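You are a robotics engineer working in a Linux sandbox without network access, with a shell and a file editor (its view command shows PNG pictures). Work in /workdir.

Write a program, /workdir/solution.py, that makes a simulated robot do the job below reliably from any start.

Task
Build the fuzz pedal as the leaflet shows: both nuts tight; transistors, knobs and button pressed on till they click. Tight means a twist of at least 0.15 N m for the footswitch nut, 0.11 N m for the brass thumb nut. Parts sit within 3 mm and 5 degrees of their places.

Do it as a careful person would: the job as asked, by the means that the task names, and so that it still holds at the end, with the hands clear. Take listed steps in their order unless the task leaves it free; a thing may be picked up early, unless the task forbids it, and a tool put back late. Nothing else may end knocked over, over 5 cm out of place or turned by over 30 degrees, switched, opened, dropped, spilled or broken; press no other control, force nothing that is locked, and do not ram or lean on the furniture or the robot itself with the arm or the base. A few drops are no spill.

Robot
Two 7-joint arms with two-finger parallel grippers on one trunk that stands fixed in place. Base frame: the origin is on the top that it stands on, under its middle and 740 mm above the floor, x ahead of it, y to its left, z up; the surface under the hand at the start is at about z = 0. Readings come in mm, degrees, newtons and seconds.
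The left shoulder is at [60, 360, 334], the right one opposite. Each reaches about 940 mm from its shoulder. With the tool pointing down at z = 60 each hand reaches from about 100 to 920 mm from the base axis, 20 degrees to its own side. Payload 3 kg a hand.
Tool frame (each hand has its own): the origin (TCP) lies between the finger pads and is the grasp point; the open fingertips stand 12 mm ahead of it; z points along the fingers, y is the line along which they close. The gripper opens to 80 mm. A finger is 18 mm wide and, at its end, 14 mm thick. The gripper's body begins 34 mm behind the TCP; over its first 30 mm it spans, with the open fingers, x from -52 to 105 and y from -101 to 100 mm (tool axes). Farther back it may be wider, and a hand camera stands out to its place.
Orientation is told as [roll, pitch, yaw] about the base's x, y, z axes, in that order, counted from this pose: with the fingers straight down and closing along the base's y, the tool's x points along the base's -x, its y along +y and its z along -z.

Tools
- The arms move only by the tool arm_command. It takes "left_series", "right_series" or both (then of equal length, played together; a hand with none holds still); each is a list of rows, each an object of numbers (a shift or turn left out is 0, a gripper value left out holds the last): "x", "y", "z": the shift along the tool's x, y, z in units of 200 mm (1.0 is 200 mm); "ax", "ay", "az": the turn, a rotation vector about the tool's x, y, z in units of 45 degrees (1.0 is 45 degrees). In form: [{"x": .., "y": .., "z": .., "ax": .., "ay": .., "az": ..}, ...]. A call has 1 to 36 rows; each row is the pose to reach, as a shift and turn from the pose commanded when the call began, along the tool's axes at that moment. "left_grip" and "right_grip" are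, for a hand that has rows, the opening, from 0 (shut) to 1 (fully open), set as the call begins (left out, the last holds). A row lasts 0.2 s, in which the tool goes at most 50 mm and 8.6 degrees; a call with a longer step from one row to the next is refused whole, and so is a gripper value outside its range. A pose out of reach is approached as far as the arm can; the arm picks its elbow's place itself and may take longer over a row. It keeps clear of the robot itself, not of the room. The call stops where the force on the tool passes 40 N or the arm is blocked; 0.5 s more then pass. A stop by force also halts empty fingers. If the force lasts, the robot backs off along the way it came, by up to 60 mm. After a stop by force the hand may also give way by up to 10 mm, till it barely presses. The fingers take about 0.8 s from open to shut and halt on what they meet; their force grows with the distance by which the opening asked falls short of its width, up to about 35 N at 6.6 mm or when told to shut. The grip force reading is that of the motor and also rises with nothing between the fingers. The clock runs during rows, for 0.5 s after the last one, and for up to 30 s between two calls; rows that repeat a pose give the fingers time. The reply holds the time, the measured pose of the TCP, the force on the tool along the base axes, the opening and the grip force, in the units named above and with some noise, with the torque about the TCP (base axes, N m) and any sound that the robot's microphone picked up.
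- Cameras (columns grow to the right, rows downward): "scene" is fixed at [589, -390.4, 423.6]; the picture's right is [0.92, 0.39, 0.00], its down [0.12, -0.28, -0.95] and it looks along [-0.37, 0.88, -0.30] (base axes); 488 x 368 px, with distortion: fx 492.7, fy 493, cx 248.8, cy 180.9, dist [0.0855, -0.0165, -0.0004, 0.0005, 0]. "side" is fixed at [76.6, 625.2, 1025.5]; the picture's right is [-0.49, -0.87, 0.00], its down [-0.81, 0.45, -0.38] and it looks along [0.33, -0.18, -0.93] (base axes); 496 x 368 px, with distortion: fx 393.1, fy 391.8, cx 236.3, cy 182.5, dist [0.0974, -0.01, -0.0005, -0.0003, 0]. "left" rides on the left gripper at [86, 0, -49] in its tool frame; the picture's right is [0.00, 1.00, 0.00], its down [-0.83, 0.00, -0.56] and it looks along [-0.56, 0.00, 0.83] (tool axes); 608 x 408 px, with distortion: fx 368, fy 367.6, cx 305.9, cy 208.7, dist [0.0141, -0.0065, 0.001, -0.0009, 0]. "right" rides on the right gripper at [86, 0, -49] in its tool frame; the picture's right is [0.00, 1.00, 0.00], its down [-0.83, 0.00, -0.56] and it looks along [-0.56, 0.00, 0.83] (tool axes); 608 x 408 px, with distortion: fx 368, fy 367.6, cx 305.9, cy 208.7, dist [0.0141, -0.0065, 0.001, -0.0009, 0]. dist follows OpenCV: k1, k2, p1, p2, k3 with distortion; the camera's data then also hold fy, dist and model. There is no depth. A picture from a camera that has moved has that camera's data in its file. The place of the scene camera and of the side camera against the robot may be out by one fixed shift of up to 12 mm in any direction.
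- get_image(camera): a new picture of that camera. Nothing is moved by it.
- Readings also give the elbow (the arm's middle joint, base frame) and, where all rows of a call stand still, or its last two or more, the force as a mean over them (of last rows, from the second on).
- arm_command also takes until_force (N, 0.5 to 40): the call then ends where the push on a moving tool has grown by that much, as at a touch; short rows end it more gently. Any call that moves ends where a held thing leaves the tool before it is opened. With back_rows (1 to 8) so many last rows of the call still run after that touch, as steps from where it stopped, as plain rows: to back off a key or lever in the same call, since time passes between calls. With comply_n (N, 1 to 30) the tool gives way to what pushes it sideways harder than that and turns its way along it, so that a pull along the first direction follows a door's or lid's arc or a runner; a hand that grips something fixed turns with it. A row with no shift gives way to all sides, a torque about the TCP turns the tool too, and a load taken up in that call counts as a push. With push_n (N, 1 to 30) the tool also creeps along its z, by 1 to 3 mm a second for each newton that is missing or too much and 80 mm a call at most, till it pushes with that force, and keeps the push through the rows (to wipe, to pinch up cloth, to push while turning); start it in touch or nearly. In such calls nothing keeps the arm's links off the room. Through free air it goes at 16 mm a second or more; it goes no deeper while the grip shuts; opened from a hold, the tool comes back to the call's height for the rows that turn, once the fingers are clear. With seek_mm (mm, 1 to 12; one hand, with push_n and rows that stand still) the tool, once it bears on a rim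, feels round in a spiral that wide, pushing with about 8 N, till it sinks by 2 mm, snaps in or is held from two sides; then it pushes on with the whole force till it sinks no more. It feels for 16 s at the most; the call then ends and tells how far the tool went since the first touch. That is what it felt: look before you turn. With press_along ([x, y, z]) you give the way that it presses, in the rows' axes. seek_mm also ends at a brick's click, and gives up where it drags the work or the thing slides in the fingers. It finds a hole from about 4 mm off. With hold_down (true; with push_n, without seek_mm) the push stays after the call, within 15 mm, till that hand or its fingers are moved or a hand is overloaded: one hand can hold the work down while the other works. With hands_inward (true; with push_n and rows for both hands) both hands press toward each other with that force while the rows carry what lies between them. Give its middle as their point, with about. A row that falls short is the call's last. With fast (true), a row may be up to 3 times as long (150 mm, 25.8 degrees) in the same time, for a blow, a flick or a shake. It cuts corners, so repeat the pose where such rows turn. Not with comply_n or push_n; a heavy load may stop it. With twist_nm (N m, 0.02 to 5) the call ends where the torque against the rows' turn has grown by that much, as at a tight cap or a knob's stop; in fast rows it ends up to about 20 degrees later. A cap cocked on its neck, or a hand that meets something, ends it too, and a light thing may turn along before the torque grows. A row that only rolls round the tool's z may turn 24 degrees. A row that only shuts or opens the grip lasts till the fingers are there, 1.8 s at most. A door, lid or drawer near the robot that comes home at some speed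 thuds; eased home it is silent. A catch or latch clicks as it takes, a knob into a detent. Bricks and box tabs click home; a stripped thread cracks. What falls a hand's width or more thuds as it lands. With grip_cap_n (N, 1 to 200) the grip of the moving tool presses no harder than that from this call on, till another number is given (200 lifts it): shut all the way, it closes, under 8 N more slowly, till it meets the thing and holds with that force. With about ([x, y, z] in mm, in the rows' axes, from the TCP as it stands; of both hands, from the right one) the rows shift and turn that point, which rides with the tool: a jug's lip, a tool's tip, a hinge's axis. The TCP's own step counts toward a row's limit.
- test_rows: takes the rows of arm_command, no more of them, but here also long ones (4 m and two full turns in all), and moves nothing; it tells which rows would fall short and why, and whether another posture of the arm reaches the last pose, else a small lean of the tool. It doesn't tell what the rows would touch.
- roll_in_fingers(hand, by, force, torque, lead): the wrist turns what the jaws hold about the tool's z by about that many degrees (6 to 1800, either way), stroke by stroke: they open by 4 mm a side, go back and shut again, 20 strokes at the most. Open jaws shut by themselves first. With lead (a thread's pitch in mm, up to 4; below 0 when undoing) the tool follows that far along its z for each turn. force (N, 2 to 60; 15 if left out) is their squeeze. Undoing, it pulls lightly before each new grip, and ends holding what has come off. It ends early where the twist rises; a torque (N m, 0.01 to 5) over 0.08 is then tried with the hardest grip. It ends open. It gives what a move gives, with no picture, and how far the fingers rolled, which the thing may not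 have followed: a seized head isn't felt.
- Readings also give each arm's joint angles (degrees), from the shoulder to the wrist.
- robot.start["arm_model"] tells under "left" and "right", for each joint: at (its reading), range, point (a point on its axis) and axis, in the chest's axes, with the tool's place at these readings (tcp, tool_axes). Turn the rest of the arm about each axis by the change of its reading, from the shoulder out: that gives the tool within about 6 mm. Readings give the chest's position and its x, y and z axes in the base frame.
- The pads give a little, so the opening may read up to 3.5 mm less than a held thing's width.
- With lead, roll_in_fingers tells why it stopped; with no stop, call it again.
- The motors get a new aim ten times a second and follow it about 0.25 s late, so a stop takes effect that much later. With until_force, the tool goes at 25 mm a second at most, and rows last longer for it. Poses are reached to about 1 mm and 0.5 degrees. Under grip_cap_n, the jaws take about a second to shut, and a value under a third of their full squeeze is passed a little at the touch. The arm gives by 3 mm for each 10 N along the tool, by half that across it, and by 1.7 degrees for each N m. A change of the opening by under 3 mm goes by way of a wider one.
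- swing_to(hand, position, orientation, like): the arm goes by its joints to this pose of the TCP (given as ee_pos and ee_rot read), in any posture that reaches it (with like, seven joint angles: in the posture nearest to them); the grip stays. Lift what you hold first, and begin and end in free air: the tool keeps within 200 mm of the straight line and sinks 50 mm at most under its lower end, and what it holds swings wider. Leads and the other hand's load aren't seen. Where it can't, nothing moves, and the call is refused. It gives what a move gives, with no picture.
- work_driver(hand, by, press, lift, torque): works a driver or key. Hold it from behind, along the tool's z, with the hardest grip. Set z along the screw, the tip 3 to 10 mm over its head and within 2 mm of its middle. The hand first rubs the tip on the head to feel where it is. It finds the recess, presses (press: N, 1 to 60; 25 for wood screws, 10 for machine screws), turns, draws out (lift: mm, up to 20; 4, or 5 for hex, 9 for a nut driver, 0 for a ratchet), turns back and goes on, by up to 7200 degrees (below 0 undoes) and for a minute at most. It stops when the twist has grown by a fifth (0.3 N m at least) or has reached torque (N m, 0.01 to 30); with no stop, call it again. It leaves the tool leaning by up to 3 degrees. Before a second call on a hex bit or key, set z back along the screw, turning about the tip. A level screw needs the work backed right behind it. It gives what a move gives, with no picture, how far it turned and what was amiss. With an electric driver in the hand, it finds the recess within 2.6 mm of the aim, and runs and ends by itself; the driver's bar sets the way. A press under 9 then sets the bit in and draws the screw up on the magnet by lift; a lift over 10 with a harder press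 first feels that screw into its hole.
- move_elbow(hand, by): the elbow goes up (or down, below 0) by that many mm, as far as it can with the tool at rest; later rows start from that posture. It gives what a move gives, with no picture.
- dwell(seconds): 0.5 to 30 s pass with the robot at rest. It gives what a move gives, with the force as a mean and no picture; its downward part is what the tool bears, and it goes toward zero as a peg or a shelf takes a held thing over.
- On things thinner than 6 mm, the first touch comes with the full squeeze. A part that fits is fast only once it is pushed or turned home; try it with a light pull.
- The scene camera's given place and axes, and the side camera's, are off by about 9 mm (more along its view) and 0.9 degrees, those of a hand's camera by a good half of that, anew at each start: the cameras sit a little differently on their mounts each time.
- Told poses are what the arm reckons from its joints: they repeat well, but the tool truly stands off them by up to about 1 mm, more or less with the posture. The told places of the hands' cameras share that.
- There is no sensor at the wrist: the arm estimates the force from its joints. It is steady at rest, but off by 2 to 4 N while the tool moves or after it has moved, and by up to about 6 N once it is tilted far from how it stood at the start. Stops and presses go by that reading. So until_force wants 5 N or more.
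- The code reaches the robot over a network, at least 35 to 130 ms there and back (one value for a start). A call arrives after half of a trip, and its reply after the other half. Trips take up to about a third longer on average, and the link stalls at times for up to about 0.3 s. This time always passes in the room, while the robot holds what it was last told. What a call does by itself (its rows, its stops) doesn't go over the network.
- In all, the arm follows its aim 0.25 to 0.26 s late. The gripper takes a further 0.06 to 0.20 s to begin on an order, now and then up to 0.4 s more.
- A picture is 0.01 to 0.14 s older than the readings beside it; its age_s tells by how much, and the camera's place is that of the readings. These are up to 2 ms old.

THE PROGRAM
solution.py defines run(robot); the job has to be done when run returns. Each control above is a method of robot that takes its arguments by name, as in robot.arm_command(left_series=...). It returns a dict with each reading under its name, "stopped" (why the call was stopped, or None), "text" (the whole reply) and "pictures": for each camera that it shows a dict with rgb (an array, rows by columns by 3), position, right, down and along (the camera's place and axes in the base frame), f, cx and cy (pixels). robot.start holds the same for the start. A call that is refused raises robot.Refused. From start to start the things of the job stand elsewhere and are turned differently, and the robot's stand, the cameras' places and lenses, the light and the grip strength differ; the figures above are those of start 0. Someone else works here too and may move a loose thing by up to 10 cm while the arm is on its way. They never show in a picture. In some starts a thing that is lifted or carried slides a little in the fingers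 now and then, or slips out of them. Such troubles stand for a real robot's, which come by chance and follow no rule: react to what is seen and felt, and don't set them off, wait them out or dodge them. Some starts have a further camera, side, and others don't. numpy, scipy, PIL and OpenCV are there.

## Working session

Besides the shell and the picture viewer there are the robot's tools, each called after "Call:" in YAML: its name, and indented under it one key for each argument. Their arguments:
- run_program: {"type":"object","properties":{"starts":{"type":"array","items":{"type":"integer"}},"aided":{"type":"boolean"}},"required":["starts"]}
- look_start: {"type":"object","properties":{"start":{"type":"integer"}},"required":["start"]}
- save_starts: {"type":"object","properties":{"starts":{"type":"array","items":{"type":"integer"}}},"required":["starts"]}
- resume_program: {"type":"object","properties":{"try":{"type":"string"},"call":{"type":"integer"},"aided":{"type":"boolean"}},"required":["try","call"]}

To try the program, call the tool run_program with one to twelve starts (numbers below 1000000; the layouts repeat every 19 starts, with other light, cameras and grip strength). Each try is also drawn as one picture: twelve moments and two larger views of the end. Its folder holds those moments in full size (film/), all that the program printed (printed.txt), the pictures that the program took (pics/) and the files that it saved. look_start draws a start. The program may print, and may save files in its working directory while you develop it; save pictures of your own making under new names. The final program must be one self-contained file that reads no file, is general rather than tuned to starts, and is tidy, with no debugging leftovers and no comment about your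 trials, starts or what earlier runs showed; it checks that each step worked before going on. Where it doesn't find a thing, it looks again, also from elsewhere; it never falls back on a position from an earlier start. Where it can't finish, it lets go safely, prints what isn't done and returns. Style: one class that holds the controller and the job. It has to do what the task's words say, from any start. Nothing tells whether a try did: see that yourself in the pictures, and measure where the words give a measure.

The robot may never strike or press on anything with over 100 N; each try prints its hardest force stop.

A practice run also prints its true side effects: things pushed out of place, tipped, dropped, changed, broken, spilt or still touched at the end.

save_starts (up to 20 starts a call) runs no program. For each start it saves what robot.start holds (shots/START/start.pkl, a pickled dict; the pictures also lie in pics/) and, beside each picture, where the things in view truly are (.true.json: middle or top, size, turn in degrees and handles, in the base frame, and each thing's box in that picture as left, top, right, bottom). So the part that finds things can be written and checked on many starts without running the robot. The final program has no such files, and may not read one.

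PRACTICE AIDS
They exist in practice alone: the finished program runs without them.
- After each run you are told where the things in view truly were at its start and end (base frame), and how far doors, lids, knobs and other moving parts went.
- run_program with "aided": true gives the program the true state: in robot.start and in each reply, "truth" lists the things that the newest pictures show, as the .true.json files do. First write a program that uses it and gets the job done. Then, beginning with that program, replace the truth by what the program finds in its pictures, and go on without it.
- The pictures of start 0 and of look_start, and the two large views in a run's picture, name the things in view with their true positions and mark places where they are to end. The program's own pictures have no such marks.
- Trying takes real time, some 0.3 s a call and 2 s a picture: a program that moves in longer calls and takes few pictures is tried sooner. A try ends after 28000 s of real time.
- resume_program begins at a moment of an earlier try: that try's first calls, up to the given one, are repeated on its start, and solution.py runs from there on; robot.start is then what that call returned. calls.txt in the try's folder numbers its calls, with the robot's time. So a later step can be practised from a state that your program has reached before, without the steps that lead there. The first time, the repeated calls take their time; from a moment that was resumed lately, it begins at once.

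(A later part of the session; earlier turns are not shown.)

```bash
cd /workdir && cat src/60_job.py; sed -n 20,100p src/40_find.py
```

```text
    # ---------------------------------------------------------------- the job

    def lower(self, arm, home, force):
        """Go straight down till home or a touch; gives how far short of home it ended, and whether a click came."""
        reply = self.move(arm, frame(z=home[2, 3] - arm.pose[2, 3] - 0.3 * force - 1.5) @ arm.aim, step=2.5, until_force=force)
        self.trace('down', force, offset(home, arm.pose), arm.force)
        return arm.pose[2, 3] - home[2, 3], 'snap' in reply['text'] or 'click' in reply['text']

    def feel_in(self, arm, home, step, forces):
        """Lower the held part into its seat, trying close by where it meets a rim."""
        short = 0.0
        for x, y in PECKS:
            if x or y:
                self.settle(arm, frame(z=short + 2.5) @ home @ frame(x, y))
            for force in forces:
                short, clicked = self.lower(arm, home, force)
                if clicked or short < 2:
                    return short, clicked
        raise RuntimeError(f'the {step.kind} did not go in')

    def lay(self, arm, thing, home, step):
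        """Lower the part into its seat, let go, and see that it sits there."""
        if arm.load:
            self.feel_in(arm, home, step, (7,))
            self.release(arm)
        else:
            self.move(arm, frame(z=HOVER) @ home)
        host, known = self.host(step), thing.pose
        seat = min((step.seat @ frame(yaw=turn) for turn in SYMMETRY.get(thing.kind, ANY_TURN)),
                   key=lambda pose: abs(offset(host.pose @ pose, known)[5]))
        thing.pose = host.pose @ seat
        share, count = self.fit([thing], [self.look_at(arm, thing)], (1.5, 1.5, 1, 0, 0, 2), reaches=(6, 4, 2.5, 1.5))
        error = offset(host.pose @ seat, thing.pose)
        self.trace('confirm', thing.kind, share, count, error)
        if share < 0.3 or length(error[:3]) > 3:
            self.lose(thing)
            raise RuntimeError(f'the {step.kind} is not in its seat')
        return seat @ nudge(error * (1, 1, 0, 0, 0, 1) * (thing.kind in LARGE))

    def press(self, arm, thing, home, step):
        """Push the part on till it clicks: in the fingers or, once it stands free and straight, with their tips."""
        clicked = False
        if arm.load:
            clicked = self.feel_in(arm, home, step, (7, 13))[1] or self.lower(arm, home, 13)[1]
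            self.release(arm)
        if not clicked:
            top = frame(z=SHAPES[step.kind][0][6] - HOLDS[step.kind][0][2]) @ home
            self.move(arm, frame(z=16) @ top)
            self.move(arm, opening=0)
            clicked = any(self.lower(arm, top, force)[1] for force in (9, 17, 26))
            self.move(arm, frame(z=HOVER) @ top)
        if not clicked:
            raise RuntimeError(f'the {step.kind} did not click')
        return step.seat

    def wind(self, arm, start, nut, angle, twist, step=23.0):
        """Grip the nut, turn it while pressing down a little and let go; gives the angle, and whether the twist ended it."""
        width, first = HOLDS[nut.kind][0][3], arm.aim
        reply = self.roll(arm, angle, 0, 1.5, step, twist_nm=twist)
        done, held = (offset(first, arm.pose)[5] + 40) % 360 - 40, abs(arm.gap - width + 1) < 2.5
        self.trace('stroke', round(angle), done, bool(reply['stopped']), arm.pose[2, 3] - start[2, 3], arm.gap)
        self.roll(arm, -done, width + 6, -3)
        arm.aim = arm.pose
        self.move(arm, start)
        if not held:
            self.doubt(nut, f'the fingers did not close on the {nut.kind}')
        return done, bool(reply['stopped'])

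    def doubt(self, nut, reason):
        nut.seat = None
        self.lose(nut)
        raise RuntimeError(reason)

    def play_under(self, arm, start, nut):
        """Feel for the top of the nut and of the cover beside it.

        Gives how far the nut still stands over the cover, and the pose, just clear of the cover, to turn it from.
        """
        bore, levels, over = SHAPES[nut.kind][1][3], [], frame(z=17) @ start
        for opening in (2 * bore + 2, HOLDS[nut.kind][0][3] + 6):
            self.move(arm, over)
            self.move(arm, opening=opening)
            self.move(arm, frame(z=-10) @ start, step=1.5, until_force=8)
            levels.append(arm.pose[2, 3])
        play, start = levels[0] - levels[1] - NUT_HEIGHT[nut.kind], frame(z=levels[1] + 3.5 - start[2, 3]) @ start
        self.move(arm, start)
        self.trace('play', play, np.array(levels) - over[2, 3] + 17)
        if play < -3:
            self.doubt(nut, f'the {nut.kind} is not on its thread')
        return play, start

    def turned_along(self, arm, host, axis):
        """Measure the host again, which may have turned about an upright axis; gives by how much."""
        known = host.pose
        share = self.swivel(self.look(arm), host, axis)
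        self.trace('swivel', share, offset(known, host.pose))
        if share < 0.25:
            self.lose(host)
            raise RuntimeError(f'the {host.kind} is not where it was')
        self.put(host, host.pose)
        return -offset(known, host.pose)[5]

    def screw(self, arm, nut, home, step):
        """Run the nut down in long strokes, then tighten it in short, slow ones with the whole strength of the grip.

        The twist is read too roughly to go by alone. So the short strokes go on well past the seat, unless the
        twist rises far over that of a tight nut or the pedal, which is pressed on the table, turns along.
        """
        host, tight, fresh = self.host(step), TIGHT[step.kind], bool(arm.load)
        back, forth = self.roll_room(arm, arm.q, home)
        start, angle = frame(z=3) @ home @ frame(yaw=back), (250 - forth) * fresh
        if fresh:
            self.feel_in(arm, frame(z=THREAD_LENGTH) @ home, step, (9,))
        nut.pose, nut.seat, arm.load = host.pose @ step.seat, host.seat @ step.seat, None
        if fresh:
            self.wind(arm, start, nut, forth, tight + 0.1)
        for _ in range(5):
            while angle > 20:
                angle -= max(self.wind(arm, start, nut, min(angle, forth - back), tight + 0.1)[0], 30)
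            play, start = self.play_under(arm, start, nut)
            angle = 360 * (play - 0.7) / THREAD_PITCH
            if play < 1.1:
                break
        else:
            raise RuntimeError(f'the {step.kind} does not run down its thread')
        self.turned_along(arm, host, start[:3, 3])
        along = stops = 0
        for number in range(SHORT_STROKES):
            stops += self.wind(arm, start @ frame(yaw=number % 3 * 10), nut, 20, tight + TWIST_ERROR, 2.5)[1]
            along += self.turned_along(arm, host, start[:3, 3])
            if along > 5 or stops > 1:
                break
        self.trace('tightened', number, along, stops)
        if self.play_under(arm, start, nut)[0] > 0.7:
            raise RuntimeError(f'the {step.kind} is not all the way down')
        self.move(arm, above(arm.aim, HOVER))
        return step.seat

    def seat_stances(self, arm, step):
        """The stances in which the arm can bring its load, or else its open fingers, to the step's seat."""
        seats = [self.host(step).pose @ step.seat]
        if arm.load:
            return self.placings(arm, seats)
        others = [thing for thing in self.known() if thing.kind != step.kind or thing.seat is not None]
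        return self.stances(arm, self.holds(step.kind, seats, self.grips(step.kind)[:1], 6, others))

    def approach(self, arm, step):
        """Bring the hand just over the step's seat; gives the tool pose with the part home."""
        host, grip, stances = self.host(step), self.grips(step.kind)[0], self.seat_stances(arm, step)
        if not stances:
            raise RuntimeError(f'the hand cannot get at the seat of the {step.kind}')
        if step.way == 'screw':
            stances = sorted(stances[:8], key=lambda each: each.cost - np.ptp(self.roll_room(arm, each.posture, each.tool)) / 40)
        seat = inverse(host.pose) @ stances[0].place

        def home():
            return host.pose @ seat @ (inverse(arm.load.grip) if arm.load else grip.pose)

        self.reach(arm, self.vantage(arm, stances[0].posture, host))
        views = [self.look(arm)]
        self.locate(host, views, 12)
        if arm.load:
            self.check_grip(arm, views[-1])
        self.move(arm, frame(z=HOVER) @ home(), frame(z=step.entry + 6) @ home(), opening=None if arm.load else grip.width + 6)
        views.append(self.look(arm))
        self.locate(host, views)
        if arm.load:
            self.check_grip(arm, views[-1])
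        self.settle(arm, frame(z=step.entry + 3) @ home())
        self.trace('over', offset(home(), arm.pose))
        return home()

    def host(self, step):
        return next(thing for thing in self.things if thing.kind == step.host)

    def effort(self, place):
        """The cost of the hardest step on a base at this place."""
        if not self.fittings:
            built = [SimpleNamespace(kind='base', pose=np.eye(4))]
            for step in STEPS:
                seat = next(thing.pose for thing in built if thing.kind == step.host) @ step.seat
                self.fittings.append([hold.tool for hold in self.holds(step.kind, [seat], self.grips(step.kind), 5, built)])
                built.append(SimpleNamespace(kind=step.kind, pose=seat))
        hardest = 0.0
        for step, tools in zip(STEPS, self.fittings):
            costs, wanted = [99.0], 10 if step.way == 'screw' else 1
            for arm in self.arms[::-1]:
                if min(costs) > max(hardest, 4) and hardest < 99:
                    costs += [cost for cost, _, _ in self.options(arm, place @ np.array(tools), HOVER, 15)[wanted - 1:wanted]]
            hardest = max(hardest, min(costs))
        return hardest

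    def lay_out(self):
        """Give the bare base a place where the arms can work on it and the pedal will be in no part's way."""
        base, loose = self.things[0], self.loose()
        takes = [self.takes(thing, [other for other in self.known(base) if not among(other, loose)]) for thing in loose]

        def pedal(place):
            return [SimpleNamespace(kind='cover', pose=place @ frame(z=z)) for z in (0, 22)]

        def hindered(things):
            return [thing for thing, ways in zip(loose, takes) if ways and not any(
                self.hand_gap([take.tool], take.grip.width + 10, things)[0] > 2 for take in ways)]

        def trouble(place):
            lost = sum(among(thing, stuck) for thing in hindered([SimpleNamespace(kind='base', pose=place)]))
            return max(self.effort(place), 4) + 2 * len(hindered(pedal(place))) + 30 * lost + 2.5 * (place is not base.pose)

        def clear(thing):
            return self.relocate(thing, lambda: self.free_places(thing, place[:3, 3], 200))

        stuck, places, self.reserved = hindered([base]), [base.pose], []
        if trouble(base.pose) > 6.5:
            large = [thing for thing in self.known(base) if thing.kind in LARGE or thing.kind not in HOLDS]
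            for things in (self.known(base), large):
                free = islice(self.free_places(base, base.pose[:3, 3], 0, heading(base.pose), things), 80)
                places += islice((place for place in free if self.effort(place) < 12), 6)
        for place in sorted(places, key=trouble)[:6]:
            self.reserved, staying = pedal(place), place is base.pose
            blocking = hindered(self.reserved) + [thing for thing in loose if not staying and self.apart(thing, self.reserved[0]) < 12]
            if (all(clear(thing) for thing in loose if among(thing, blocking) and not among(thing, stuck))
                    and (staying or self.relocate(base, lambda: [place]))):
                for thing in stuck:
                    clear(thing)
                break
        self.reserved = []

    def fetch(self, step):
        """Take a loose part for the step in a grip that allows to fit it; gives the arm."""
        loose = [thing for thing in self.things if thing.kind == step.kind and thing.seat is None]
        seat = self.host(step).pose @ step.seat

        def suits(place):
            known, thing.pose = thing.pose, place
            plan, thing.pose = self.plan(thing, [seat]), known
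            return plan

        def places():
            return self.free_places(thing, seat[:3, 3], yaw=heading(seat))

        for _ in range(3):
            plans = [plan for plan in (self.plan(thing, [seat]) for thing in loose) if plan]
            if plans:
                plan = min(plans, key=lambda plan: plan.cost)
                self.pick(plan)
                return plan.take.arm
            for thing in sorted(loose, key=lambda thing: not self.takes(thing, self.known(thing))):
                if self.relocate(thing, lambda: filter(suits, places())) or self.relocate(thing, places):
                    break
            else:
                break
        raise RuntimeError(f'the {step.kind} is out of reach')

    def waiting(self, step):
        """A part that already stands on the step's seat, if there is one."""
        for thing in self.known():
            errors = np.abs([offset(self.host(step).pose @ step.seat @ frame(yaw=turn), thing.pose)
                             for turn in SYMMETRY.get(step.kind, ANY_TURN)])
            if thing.kind == step.kind and (errors < (3.5, 3.5, 9, 8, 8, 8)).all(1).any():
                return thing
        return None

    def do_step(self, step):
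        """Fit the step's part; one that was dropped on its seat is left there at the first go, and a nut always."""
        self.find_missing()
        thing = self.waiting(step)
        if thing and (step.way == 'screw' or step is not self.resumed):
            self.resumed = step
            arm = min(self.arms, key=lambda arm: min([99] + [stance.cost for stance in self.seat_stances(arm, step)]) + 9 * (not arm.calibrated))
        else:
            if step is STEPS[0]:
                self.lay_out()
            arm = self.fetch(step)
            thing = arm.load
        host = self.host(step)
        thing.seat = host.seat @ getattr(self, step.way)(arm, thing, self.approach(arm, step), step)
        self.put(host, host.pose)

    def recover(self):
        """Draw the hands up out of the work and put back what they hold."""
        for arm in self.arms:
            rise = TRAVEL_FLOOR + 4 - self.lowest(arm, arm.pose)
            if rise > 7:
                if not arm.load:
                    self.move(arm, opening=arm.gap + 6)
                self.move(arm, above(arm.aim, rise))
            if arm.load:
                thing, origin = arm.load, arm.load.origin
                thing.origin = None
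                self.set_down(arm, islice(self.free_places(thing, arm.pose[:3, 3]), 12) if origin is None else [origin])

    def persist(self, action, *arguments):
        """Do something, starting afresh after each setback; gives the last setback if it never worked."""
        for attempt in range(ATTEMPTS):
            self.whim = min(attempt, 3)
            try:
                if attempt:
                    self.recover()
                action(*arguments)
                return None
            except (RuntimeError, self.robot.Refused) as setback:
                self.trace('SETBACK', setback)
                reason = setback
        return reason

    def park(self):
        for arm in sorted(self.arms, key=lambda arm: arm.pose[2, 3]):
            self.reach(arm, arm.parked)

    def build(self):
        trouble = self.persist(self.find_all)
        while self.todo and not trouble:
            self.trace('==== STEP', self.todo[0].kind)
            for arm in self.arms:
                arm.refused.clear()
            trouble = self.persist(self.do_step, self.todo[0])
            if not trouble:
                self.todo.pop(0)
        if trouble:
            print(f'Not done: {", ".join(step.kind for step in self.todo)} ({trouble}).')
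            self.persist(self.recover)
        self.persist(self.park)


    def find_room(self, views):
        """Find the blue wall beside the table and the leaflet that stands on it."""
        def blueness(rgb):
            return (rgb[..., 2] - rgb[..., 0]) / (rgb.sum(-1) + 30)

        def brightness(rgb):
            return np.log(rgb.sum(-1) + 20)

        ends = np.arange(480.0, 1100, 1.5)
        edge = np.stack(np.broadcast_arrays(np.arange(150.0, 620, 10), ends[:, None], 0), -1)
        steps = sum(self.step_between(views, edge - (0, gap, 0), edge + (0, gap, 0), blueness, 0.08) for gap in (2.5, 8, 30))
        self.wall = ends[steps.argmax()] + WALL_GAP

        def outline(inset):
            slope = np.array([np.sin(LEAFLET_LEAN), 0, np.cos(LEAFLET_LEAN)])
            return np.array([slope * inset + (0, across, 0) for across in np.linspace(-200, 200, 30)]
                            + [slope * up + (0, side * (210 - inset), 0) for side in BOTH for up in np.linspace(10, 280, 15)])

        best = (530, self.wall - 420, 0)
        for spans, pitch, inset in (((120, 200, 6), (8, 8, 3), 7), ((12, 16, 3), (2, 2, 1), 3)):
            axes = [np.arange(middle - span, middle + span + 0.1, step) for middle, span, step in zip(best, spans, pitch)]
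            tries = np.stack(np.meshgrid(*axes), -1).reshape(-1, 3)
            poses = np.array([frame(yaw=yaw) for yaw in axes[2]])[np.searchsorted(axes[2], tries[:, 2])]
            poses[:, :2, 3] = tries[:, :2]
            steps = self.step_between(views, carry(poses, outline(-inset)), carry(poses, outline(inset)), brightness, 0.3)
            best = tries[steps.argmax()]
        self.leaflet = frame(best[0] - 3, best[1], 0, best[2])
        self.trace('room', self.wall, best, steps.max())

    def look_round(self):
        """Raise the hands over all that stands on the table, then look for the wall and the leaflet."""
        left = self.arms[0]
        for arm in self.arms:
            self.move(arm, frame(z=max(0, 400 - arm.pose[2, 3])) @ arm.aim)
            if arm.pose[0, 3] > 560:
                self.move(arm, frame(560 - arm.pose[0, 3]) @ arm.aim)
        self.wall = max(self.wall, left.pose[1, 3] + 115)
        views = []
        for yaw in (0, 90):
            poses = [frame(x, y, z, yaw + turn) @ DOWN for x in (330, 380) for y in (250, 300) for z in (400, 440)
                     for turn in (-10, 0, 10)]
            if self.go(left, poses) is not None:
                views.append(self.look(left))
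        self.find_room(views)
        return views

    @staticmethod
    def camera_pose(picture):
        pose = frame(*picture['position'])
        pose[:3, :3] = Rotation.from_matrix(np.c_[picture['right'], picture['down'], picture['along']]).as_matrix()
        return pose

    def open_to(self, eye, spots):
        """Which spots on the table are not behind an arm's column, the mast or the leaflet."""
        rays = spots[:, None] + np.array([0.02, 0.06, 0.12, 0.2, 0.3, 0.45, 0.6, 0.8])[:, None] * (eye - spots)[:, None]
        gaps = [length(rays[..., :2] - arm.shoulder[:2]) - 70 for arm in self.arms]
        return np.min(gaps + [self.room_gap(rays)], (0, 2)) > 0

    def table_spots(self, middle=None, radius=np.inf, pitch=25):
        """Spots of the table where parts may lie, near a point if one is given."""
        spots = np.array([(x, y, 8.0) for x in np.arange(20, self.leaflet[0, 3] + 80, pitch)
                          for y in np.arange(self.wall - 30, self.wall - 720, -pitch)])
        near = True if middle is None else length(spots[:, :2] - middle[:2]) < radius
        return spots[(self.room_gap(spots) > 8) & near]

    def survey(self, spots, turn=0):
        """Take pictures till nearly all of the spots have been seen from two sides."""
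        cells = np.unique(np.round(spots[:, :2] / 120), axis=0) * 120
        choices = []
        for arm in self.arms:
            poses = [self.aimed(arm, np.r_[cell, 0], (0, -45, 310), yaw + turn, lean)
                     for cell in cells for yaw in range(0, 360, 45) for lean in (8, 26)]
            view = self.blank(arm)
            for cost, number, posture in self.options(arm, poses, margin=25):
                view.tool = poses[number]
                eye = (view.tool @ arm.camera)[:3, 3]
                pixels = self.project(view, spots)
                seen = self.framed(view, pixels * (1, 1.2), 22) & (length(spots - eye) < 1.5 * eye[2])
                seen[seen] = self.open_to(eye, spots[seen])
                sides = (eye - spots) / length(eye - spots)[:, None]
                choices.append(SimpleNamespace(arm=arm, posture=posture, cost=cost, seen=seen, sides=sides))
```

```bash
cd /workdir && cat dev/dev0.py dev/e22.py dev/full.py dev/mk.sh dev/sb.sh dev/screw.sh dev/ed.py dev/off.py dev/show.py; ls runs | tail -20
```

```text
import pickle,time
np.set_printoptions(suppress=True, precision=2, linewidth=200)
KIND={'pedal base':'base','pedal battery':'battery','fuzz circuit board':'board','spacer':'spacer','footswitch':'footswitch','pedal cover':'cover','transistor':'transistor','pedal knob':'knob','footswitch nut':'footswitch nut','brass thumb nut':'thumb nut','footswitch button':'button'}
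def fmt(w):
    if isinstance(w,(float,np.floating)): return f'{w:.2f}'
    if isinstance(w,SimpleNamespace): return getattr(w,'name',getattr(w,'kind','?'))
    return str(w)
class Dev(PedalBuilder):
    n=0; calls=0; now=0; reply={}
    def trace(self,*words):
        if words[0]=='swing':
            arm,end,there=words[1:]
            if there and np.abs(arm.q-end).max()<0.06: return
            words=('swing ended elsewhere',arm.name,np.degrees(end).round(),np.degrees(arm.q).round())
        with open('trace.txt','a') as f: print(f'[{self.now:.0f}s #{self.calls} p{self.n-1}]',*map(fmt,words),file=f)
    def log(self,*words):
        self.trace('LOG',*words)
    def call(self,control,**a):
        r=super().call(control,**a); self.calls+=1; self.now=r.get('t',0); self.reply=r
        if r['stopped'] and not ('changed by as much' in r['stopped'] or 'twist_nm' in a) or 'leant' in r['text'] or 'heard' in r['text'].lower() or 'click' in r['text'].lower() or 'thud' in r['text'].lower() or 'push_n' in a or control not in('arm_command','swing_to','dwell'):
            self.trace('  >',control,{k:v for k,v in a.items() if 'series' not in k},r['stopped'] and ('TOUCH' if 'changed by as much' in r['stopped'] else r['stopped']),'|',' / '.join(l for l in r['text'].split('\n') if not l.startswith(('left_','right_','chest','t:','stopped in','left joints','right joints'))))
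        return r
    def look(self,arm):
        r=self.robot.get_image(camera=arm.name); pic=r['pictures'][arm.name]; self.calls+=1; self.truth=r.get('truth')
        for t in self.truth or []:
            if arm.load and KIND.get(t['name'])==arm.load.kind and length(t['centre']-arm.pose[:3,3])<45:
                mid=carry(arm.pose@arm.load.grip,np.array([0,0,t['size'][2]/2-.3])); d=(t['centre']-mid)@arm.pose[:3,:3]
                self.trace('    true in hand',d.round(1),'tilt',t['tilt'],'yaw',round((t['yaw']+90-heading(arm.pose@arm.load.grip)+180)%360-180))
        d=dict(pic=pic,arm=arm.name,pose=arm.pose,gap=arm.gap,camera=arm.camera,truth=self.truth,things=[dict(vars(t)) for t in self.things],load=[t is arm.load for t in self.things])
        pickle.dump(d,open(f'shot_{self.n:03d}.pkl','wb')); self.n+=1
        return self.make_view(arm,pic)
    def save(self,name):
        pickle.dump(dict(things=self.things,wall=self.wall,leaflet=self.leaflet,arms=[(a.camera,a.calibrated,a.load,a.aim) for a in self.arms]),open(f'state_{name}.pkl','wb')); self.trace('saved',name)
    def restore(self,f):
        d=pickle.load(open(f,'rb')); self.things=d['things']; self.wall=d['wall']; self.leaflet=d['leaflet']
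        for a,s in zip(self.arms,d['arms']): a.camera,a.calibrated,a.load,a.aim=s
    def tell(self,kind):
        for t in self.reply.get('truth') or self.truth or []:
            if KIND.get(t['name'])==kind: print('    truth',kind,t['centre'],t['yaw']+90,t['tilt'],t['foot_top_z'])
    def from_shot(self,f):
        d=pickle.load(open(f,'rb')); self.things=[SimpleNamespace(**t) for t in d['things']]
        arm=self.arms[d['arm']=='right']; arm.camera=d['camera']; arm.calibrated=True
        for t,l in zip(self.things,d['load']):
            if l: arm.load=t
    def do_step(self,step):
        super().do_step(step); thing=[t for t in self.things if t.kind==step.kind and t.seat is not None and length((self.host(step).pose@step.seat-t.pose)[:3,3])<5][0]
        for t in self.truth or []:
            if step.way=='lay' and KIND.get(t['name'])==thing.kind and length(t['centre'][:2]-thing.pose[:2,3])<12: self.trace('    true seat',thing.kind,(t['centre'][:2]-thing.pose[:2,3]).round(1),'foot',t['foot_top_z'][0],'want',thing.pose[2,3],'tilt',t['tilt'])
        self.save(f'{self.calls}')
    def turned_along(self,*a):
        r=super().turned_along(*a); T={t['name']:t['yaw'] for t in self.truth or []}
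        self.trace('    along',r,'true',T.get('pedal cover'),T.get('brass thumb nut' if self.todo[0].kind=='thumb nut' else 'footswitch nut')); return r
def resumed(robot,run,shot=None,state=None):
    d=f'/workdir/runs/{run}/'; st=pickle.load(open(d+'start.pkl','rb')); now=robot.start
    class R:
        Refused=robot.Refused; start={**st,**{k:v for k,v in now.items() if k.startswith(('left_','right_'))}}
        def __getattr__(s,n): return getattr(robot,n)
    pics=st['pictures']; b0=type('R0',(),{'start':st,'Refused':robot.Refused}); cams=[a.camera for a in Dev(b0).arms]
    b=Dev(R())
    for a,c in zip(b.arms,cams): a.camera=c
    if state: b.restore(d+f'state_{state}.pkl')
    if shot is not None: b.from_shot(d+f'shot_{shot:03d}.pkl')
    b.todo=STEPS[sum(t.seat is not None for t in b.things)-1:]
    for a in b.arms: a.aim=a.pose
    return b
def brief(r): return ' / '.join(l for l in r['text'].split('\n') if not l.startswith(('left_','right_','chest','t:','left joints','right joints')))
def rows_to(arm,pose,n=1): return {arm.name+'_series':[dict(zip(('x','y','z','ax','ay','az'),(offset(arm.aim,pose)*(i+1)/n/np.repeat([200,45],3)).tolist())) for i in range(n)]}
def go_on(b,last=99):
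    while b.todo and len(STEPS)-len(b.todo)<=last:
        b.trace('==== STEP',b.todo[0].kind)
        for a in b.arms: a.refused.clear()
        tr=b.persist(b.do_step,b.todo[0])
        if tr: print('FAILED',tr); break
        b.todo.pop(0)
    print('setbacks',open('trace.txt').read().count('SETBACK'))
def auto(robot,prefix):
    import glob
    best=None
    for f in glob.glob(f'/workdir/runs/{prefix}*/state_*.pkl'):
        d=pickle.load(open(f,'rb')); e=sum(length(a[3][:3,3]-robot.start[h+'_ee_pos']) for a,h in zip(d['arms'],HANDS))
        if not best or e<best[0]: best=(e,f)
    run,st=best[1].split('/')[-2:]; print(run,st,round(best[0],1))
    return resumed(robot,run,state=st[6:-4])
def run(robot):
    go_on(auto(robot,'040'),9)

def run(robot):
    pickle.dump(robot.start,open('start.pkl','wb'))
    b=Dev(robot); t0=time.time()
    try: b.build()
    finally: print('setbacks',open('trace.txt').read().count('SETBACK'),'real',round(time.time()-t0))
#!/bin/bash
cd /workdir; cat src/*.py dev/dev0.py "$@" > solution.py; python3 -m py_compile solution.py && wc -l solution.py
#!/bin/bash
# setbacks with context
cd /workdir; for d in runs/$1*; do echo "== $d"; grep -B${2:-2} -E "SETBACK|SLID|refused" $d/trace.txt | grep -v "^--" | cut -c1-${3:-230} | tr -s ' ' | head -${4:-40}; done
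cd /workdir; for d in runs/$1*; do echo "== $d"; sed -n '/STEP thumb/,/STEP knob/p' $d/trace.txt | grep -E "stroke|STEP|thread|play|tightened|along|SETBACK" | sed -E 's/^\[[^]]*\] //' | tr -s ' ' | awk '/^stroke/{printf "%d%s ", $3,($4=="True"?"!":""); next}/along/{printf "(%s/%s) ",$4+0,$5+0; next}{printf "| %s ", $0}' | sed 's/| ====/\n/g' | cut -c1-${2:-1200}; echo; done
def sub(f,a,b,n=1):
    f={'H':'00_head','I':'10_init','A':'20_arm','S':'30_see','F':'40_find','G':'50_handle','J':'60_job'}.get(f,f); f=f if '/' in f else f'/workdir/src/{f}.py'
    s=open(f).read(); assert s.count(a)>=1,(f,a); open(f,'w').write(s.replace(a,b) if n==0 else s.replace(a,b,n))
def between(f,a,b,new):
    f={'H':'00_head','I':'10_init','A':'20_arm','S':'30_see','F':'40_find','G':'50_handle','J':'60_job'}.get(f,f); f=f if '/' in f else f'/workdir/src/{f}.py'
    s=open(f).read(); i=s.index(a); j=s.index(b,i) if b else len(s); open(f,'w').write(s[:i]+new+s[j:])
import pickle,glob,sys,time,json
exec(''.join(open(f).read() for f in sorted(glob.glob('/workdir/src/*.py'))))
exec(open('/workdir/dev/truth.py').read())
np.set_printoptions(suppress=True, precision=2, linewidth=200)
KIND={'pedal base':'base','pedal battery':'battery','fuzz circuit board':'board','spacer':'spacer','footswitch':'footswitch','pedal cover':'cover','transistor':'transistor','pedal knob':'knob','footswitch nut':'footswitch nut','brass thumb nut':'thumb nut','footswitch button':'button'}
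def builder(start):
    class R: Refused=KeyError
    R.start=pickle.load(open(f'/workdir/shots/{start%19}/start.pkl','rb'))
    return PedalBuilder(R)
def overlay(b,view,things,zoom=2,crop=None):
    im=cv2.resize(np.clip(view.raw if hasattr(view,'raw') else view.rgb,0,255).astype(np.uint8)[...,::-1].copy(),None,fx=zoom,fy=zoom,interpolation=cv2.INTER_CUBIC)
    allp=[]
    for t in things:
        P,uv,n=b.outline(view,t)
        if len(P)<2: continue
        d,w=b.nearest_edges(view,uv,n,1.5); allp.append(uv)
        for p,a,c in zip((uv+.5)*zoom-.5,d,w): cv2.circle(im,(int(round(p[0])),int(round(p[1]))),1 if zoom>1.5 else 0,(255,0,255) if c>.3 and abs(a)<.9 else (255,255,0),-1)
    if crop:
        c=(np.vstack(allp).min(0)+np.vstack(allp).max(0))/2*zoom if allp else (300*zoom,200*zoom)
        im=cv2.getRectSubPix(im,crop,(float(int(c[0]))+.5,float(int(c[1]))+.5))
    return im
def sheet(T,cols,out='/workdir/pics/s.png'):
    T=list(T)
    while len(T)%cols: T.append(T[0]*0)
    cv2.imwrite(out,np.vstack([np.hstack(T[r:r+cols]) for r in range(0,len(T),cols)]))
def shot(b,run,i):
    d=pickle.load(open(glob.glob(f'/workdir/runs/{run}*/shot_{i:03d}.pkl')[0],'rb'))
    arm=b.arms[d['arm']=='right']; arm.pose=d['pose']; arm.gap=d['gap']; arm.camera=d['camera']
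    b.things=[SimpleNamespace(**t) for t in d['things']]; arm.load=None
    for t,l in zip(b.things,d['load']):
        if l: arm.load=t; t.pose=arm.pose@t.grip
    v=b.make_view(arm,d['pic']); v.raw=d['pic']['rgb']; v.truth=d['truth']; return v
def world(start):
    b=builder(start); T=truth(start); s=start%19; b.things=[]
    for d in sorted(glob.glob('/workdir/runs/02[78]_start*/survey.pkl')):
        if int(d.split('start')[1].split('/')[0])%19==s:
            T=T+[t for t in pickle.load(open(d,'rb'))['truth'] if not any(u['name']==t['name'] and length(np.subtract(u['centre'],t['centre']))<8 for u in T)]
    b.wall={2:648,17:648,0:848,18:848}.get(s,548)
    for t in T:
        if t['name']=='pedal leaflet': b.leaflet=frame(*t['centre'][:2],0,t['yaw']+90)@frame(-96.5)
        if t['name'] in KIND: b.things.append(SimpleNamespace(kind=KIND[t['name']],pose=frame(t['centre'][0],t['centre'][1],0,t['yaw']+90),seat=None,near=None))
    b.things.sort(key=lambda t:t.kind!='base'); b.things[0].seat=np.eye(4)
    b.things+=[SimpleNamespace(kind=k,pose=frame(x,b.wall-684),seat=None) for k,x in zip(STRANGERS,(235,300,365,436))]
    if s==0: b.leaflet=frame(513,568,0,1)
    if s==2: b.leaflet=frame(525,270.5,0,0)
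    for a in b.arms: a.calibrated=True
    return b
SEATS=[('battery',30,0,6),('board',27.5,0,26),('transistor',10,13.5,27.65),('transistor',10,-13.5,27.65),('spacer',-14,0,27.65),('spacer',70,0,27.65),('footswitch',-62,0,18),('cover',0,0,6),('thumb nut',70,0,49),('footswitch nut',-62,0,49),('knob',38,14.5,50),('knob',38,-14.5,50),('button',-62,0,60)]
def survey_data(start):
    d=glob.glob(f'/workdir/runs/*_start{start}/survey.pkl')[-1][:-11]; S=pickle.load(open(d+'/survey.pkl','rb'))
    class R: Refused=KeyError
    R.start=pickle.load(open(d+'/start.pkl','rb')); b=PedalBuilder(R); b.wall,b.leaflet=S['wall'],S['leaflet']; views=[]
    b.cams0=[a.camera for a in b.arms]
    for f in sorted(glob.glob(d+'/shot_*.pkl'))[:S['n']]:
        s=pickle.load(open(f,'rb')); arm=b.arms[s['arm']=='right']; arm.pose=s['pose']; arm.gap=s['gap']
        v=b.make_view(arm,s['pic']); v.raw=s['pic']['rgb']; views.append(v)
    for a,c,k in zip(b.arms,S['cams'],S['cal']): a.camera,a.calibrated=c,k
    K={**KIND,'control knob':'guitar knob','switch tip':'guitar switch tip'}
    b.true=[SimpleNamespace(kind=K[t['name']],pose=frame(*t['centre'][:2],0,t['yaw']+90)) for t in S['truth'] if t['name'] in K]
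    b.all_true=S['truth']
    return b,views
exec(open('/workdir/dev/off.py').read())
# show.py run cols zoom overlay ids...
run=sys.argv[1]; b=builder(int(glob.glob(f'/workdir/runs/{run}*')[0].split('start')[1])); T=[]
ids=[]
for a in sys.argv[5:]: ids+=list(range(int(a.split('-')[0]),int(a.split('-')[-1])+1))
for i in ids:
    v=shot(b,run,i); im=overlay(b,v,[t for t in b.things if t.pose is not None] if sys.argv[4]=="1" else [],float(sys.argv[3])); cv2.putText(im,str(i),(3,14),0,0.5,(0,255,255)); T.append(im)
sheet(T,int(sys.argv[2]))
052_start113
052_start114
052_start116
052_start123
053_start113
054_start116
055_start116
056_start134
056_start135
056_start136
056_start137
056_start138
056_start139
056_start140
056_start141
056_start143
056_start144
056_start145
056_start146
057_start138
```

```bash
cd /workdir && sed -n 52,122p src/20_arm.py; cat dev/t5.py dev/all5.sh
```

```text
        found = []

        def dot(u, v):
            return (u * v).sum(1, keepdims=True)

        with np.errstate(invalid='ignore', divide='ignore'):
            q4 = np.arccos((a * a + b * b - dot(reach, reach)) / (2 * a * b))
            q4 += np.arctan2(upper, bend) + np.arctan2(fore, bend) - 2 * np.pi
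            across = bend * (np.cos(q4) - 1) + upper * np.sin(q4)
            along = fore - bend * np.sin(q4) + upper * np.cos(q4)
            spread = np.arccos(along / np.hypot(dot(reach, x6), dot(reach, y6)))
            for wrist in BOTH:
                q6 = (np.arctan2(dot(reach, x6), dot(reach, y6)) + wrist * spread + 1) % (2 * np.pi) - 1
                z5 = x6 * np.sin(q6) + y6 * np.cos(q6)
                x4 = (reach - along * z5) / across
                q5 = np.arctan2(dot(x4, z6), dot(x4, x6 * np.cos(q6) - y6 * np.sin(q6)))
                z3, x3 = x4 * np.sin(q4) + z5 * np.cos(q4), x4 * np.cos(q4) - z5 * np.sin(q4)
                for lean in BOTH:
                    q1, q2 = np.arctan2(lean * z3[:, 1:2], lean * z3[:, :1]), lean * np.arccos(z3[:, 2:])
                    x2 = np.c_[np.cos(q1) * np.cos(q2), np.sin(q1) * np.cos(q2), -np.sin(q2)]
                    q3 = np.arctan2(x3[:, 1:2] * np.cos(q1) - x3[:, :1] * np.sin(q1), dot(x3, x2))
                    found.append(np.c_[q1, q2, q3, q4, q5, q6, q7])
        found, index = np.vstack(found), np.tile(index, 4)
        valid = ((found > arm.low + 0.04) & (found < arm.high - 0.04)).all(1)
        return found[valid], index[valid]

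    def follow(self, arm, postures, poses):
        """The postures that the arm takes on a short straight move to the poses, and whether it gets there."""
        postures = np.atleast_2d(postures).copy()
        for _ in range(10):
            frames = self.links(arm, postures)
            tool = frames[:, 7]
            turn = Rotation.from_matrix(poses[..., :3, :3] @ tool[:, :3, :3].transpose(0, 2, 1)).as_rotvec()
            error = np.c_[(poses[..., :3, 3] - tool[:, :3, 3]) / 300, turn]
            axes = frames[:, :7, :3, 2]
            rates = np.concatenate([np.cross(axes, tool[:, None, :3, 3] - frames[:, :7, :3, 3]) / 300, axes], 2)
            step = rates @ np.linalg.solve(rates.transpose(0, 2, 1) @ rates + 1e-4 * np.eye(6), error[..., None])
            step = step[..., 0] * np.minimum(1, 0.3 / (np.abs(step).max(1) + 1e-9))
            postures += step
            if np.abs(error).max() < 1e-3:
                break
        inside = ((postures > arm.low + 0.015) & (postures < arm.high - 0.015)).all(1)
        return postures, inside & (np.abs(error).max(1) < 3e-3)

    def balls(self, arm, postures):
        frames = self.links(arm, postures)[:, BALLS[:, 0].astype(int)]
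        return (frames[..., :3, :3] @ BALLS[:, 1:4, None])[..., 0] + frames[..., :3, 3]

    # ---------------------------------------------------------------- clearances

    def room_gap(self, points):
        """Distance of points from the walls, the leaflets, the mast and the feet of both arms."""
        x, y, z = np.moveaxis(points, -1, 0)
        u, v, _ = np.moveaxis(carry(inverse(self.leaflet), points), -1, 0)
        gaps = [self.wall - y, y + 540, self.leaflet[0, 3] + 205 - x,
                solid(z * np.sin(LEAFLET_LEAN) - u * np.cos(LEAFLET_LEAN), v - 210, z - 268),
                solid(np.hypot(x, y) - 50, z - 70), solid(np.abs(x + 24) - 96, np.abs(y) - 28, np.abs(z - 92) - 16),
                np.hypot(x + 15 + 0.1 * z, y) - 28]
        for arm in self.arms:
            ahead, aside = x - arm.shoulder[0], y - arm.shoulder[1]
            gaps.append(solid(np.hypot(ahead - np.clip(ahead, -90, 0), aside) - 73 + 0.08 * z.clip(0, 140), z - 140))
            gaps.append(solid(np.abs(ahead + 70) - 88, np.abs(aside) - 94, z - 22))
        return np.min(gaps, 0)

    def tool_gap(self, poses, load=None):
        """The least distance of the hand and its load from the room, and from the zone that the robot keeps free."""
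        hand = BALLS[BALLS[:, 0] == 7]
        marks = carry(poses, KEEP_OFF[:, :3])
        gaps = self.room_gap(carry(poses, hand[:, 1:4])) - hand[:, 4]
        gaps[:, -1] += 10
        gaps = [gaps] + [length(marks[..., :2] - arm.shoulder[:2] * (1.07, 0.983)) - KEEP_OFF[:, 3] + 2 for arm in self.arms]
exec(open('/workdir/dev/off.py').read())
class Mock(PedalBuilder):
    def trace(self,*w):
        if w[0]=='SETBACK': self.out.append(f'\n   SETBACK {w[1]}\n  ')
    def travel(self,arm,goal):
        o=self.other(arm); o.q=o.parked
        p=self.route(arm,goal)
        if p is None: self.out.append('NOWAY'); arm.refused.append(goal); return False
        if arm.load:
            tr=self.links(arm,np.vstack([np.linspace(a,b,12) for a,b in zip(p,p[1:])]))[:,7]
            tilt=np.degrees(np.arccos((tr@arm.load.grip)[:,2,2].min())); z=(tr@arm.load.grip)[:,2,3].max()
            if tilt>15 or z>200: self.out.append(f'(tilt{tilt:.0f} z{z:.0f})')
        arm.q=goal; arm.pose=arm.aim=self.links(arm,goal)[0,7]; return True
    def pick(self,plan):
        t,arm=plan.thing,plan.take.arm; self.put(t,plan.take.place); self.reach(arm,self.vantage(arm,plan.take.posture,t)); arm.q=plan.take.posture
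        t.grip=inverse(plan.take.grip.pose); t.origin=t.pose; arm.load=t; arm.gap=t.width=plan.take.grip.width; self.last=plan
    def set_down(self,arm,places):
        s=self.placings(arm,places)
        if not s: raise RuntimeError('no placing')
        self.reach(arm,s[0].posture); t,arm.load=arm.load,None; g=self.last.take.grip.pose
        self.out.append(f'\n   shift {t.kind} {t.pose[:2,3].round()} {heading(t.pose):.0f} -> {s[0].place[:2,3].round()} {heading(s[0].place):.0f} {arm.name} c{self.last.cost:.0f} lean {np.degrees(np.arccos(-g[2,2])):.0f} at {g[:3,3].round()}\n  '); self.put(t,s[0].place)
    def come_to(self,t,st):
        self.reach(st.arm,self.vantage(st.arm,st.posture,t)); st.arm.q=st.posture; st.arm.aim=st.tool; self.out.append(f'RAKE {t.kind} {st.arm.name} c{st.cost:.0f} {offset(np.eye(4),st.grip.pose).round()} lean {np.degrees(np.arccos(-st.tool[2,2])):.0f}')
    def move(self,*a,**k): pass
    def find_missing(self): pass
    def recover(self):
        for a in self.arms:
            if a.load: t,a.load=a.load,None; self.put(t,t.origin)
    def do_step(self,step):
        if step is STEPS[0]: self.lay_out()
        arm=self.fetch(step); t=arm.load; host=self.host(step); S=self.placings(arm,[host.pose@step.seat])
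        if not S: raise RuntimeError('no stance')
        ex=''
        if step.way=='screw':
            S=sorted(S[:8],key=lambda e:e.cost-np.ptp(self.roll_room(arm,e.posture,e.tool))/40); ex=f'/{np.ptp(self.roll_room(arm,S[0].posture,S[0].tool))}'
        self.reach(arm,self.vantage(arm,S[0].posture,host)); v=self.blank(arm); v.tool=arm.pose; n=len(self.outline(v,host)[0])
        arm.q=S[0].posture; arm.load=None; t.seat=host.seat@step.seat; self.put(host,host.pose); self.out.append(f'{arm.name[0]}{self.last.cost:.0f}{ex}'+(f'[see{n}]' if n<80 else ''))
for s in map(int,sys.argv[1:]) if sys.argv[1:] else range(19):
    b=world(s); b.__class__=Mock; b.out=[]; t0=time.time()
    for a in b.arms: a.q=a.parked
    for step in STEPS:
        if not [t for t in b.things if t.kind==step.kind and t.seat is None]: b.out.append('MISSING'); continue
        for a in b.arms: a.refused.clear()
        ATTEMPTS=2
        if b.persist(b.do_step,step):
            t=[t for t in b.things if t.kind==step.kind and t.seat is None][0]; b.out.append(f'FAILED {t.pose[:2,3]}'); t.seat=b.host(step).seat@step.seat; b.put(b.things[0],b.things[0].pose)
    print(s,*b.out,f'({time.time()-t0:.0f}s)',flush=True)
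cd /workdir; export OMP_NUM_THREADS=1 OPENBLAS_NUM_THREADS=1; echo ${@:-$(seq 0 18)} | xargs -n1 -P2 sh -c 'timeout 280 python3 dev/t5.py $0 > /tmp/m_$0.txt 2>&1'; for s in ${@:-$(seq 0 18)}; do cat /tmp/m_$s.txt; done | python3 -c "
import sys,re
s=sys.stdin.read(); s=re.sub(r'\s*\n\s+',' | ',s); s=re.sub(r' +',' ',s).replace('[ ','[').replace('. ',' ').replace('.]',']'); s=re.sub(r' lean (\d+) at \[(\S+) \S+ \S+\]',r' L\1',s); s=re.sub(r'\] -?\d+ ',']',s); print(s.replace('| |','|').replace('shift ','').replace('right ','R').replace('left ','L').replace('footswitch','fs').replace('transistor','tr'))"
```

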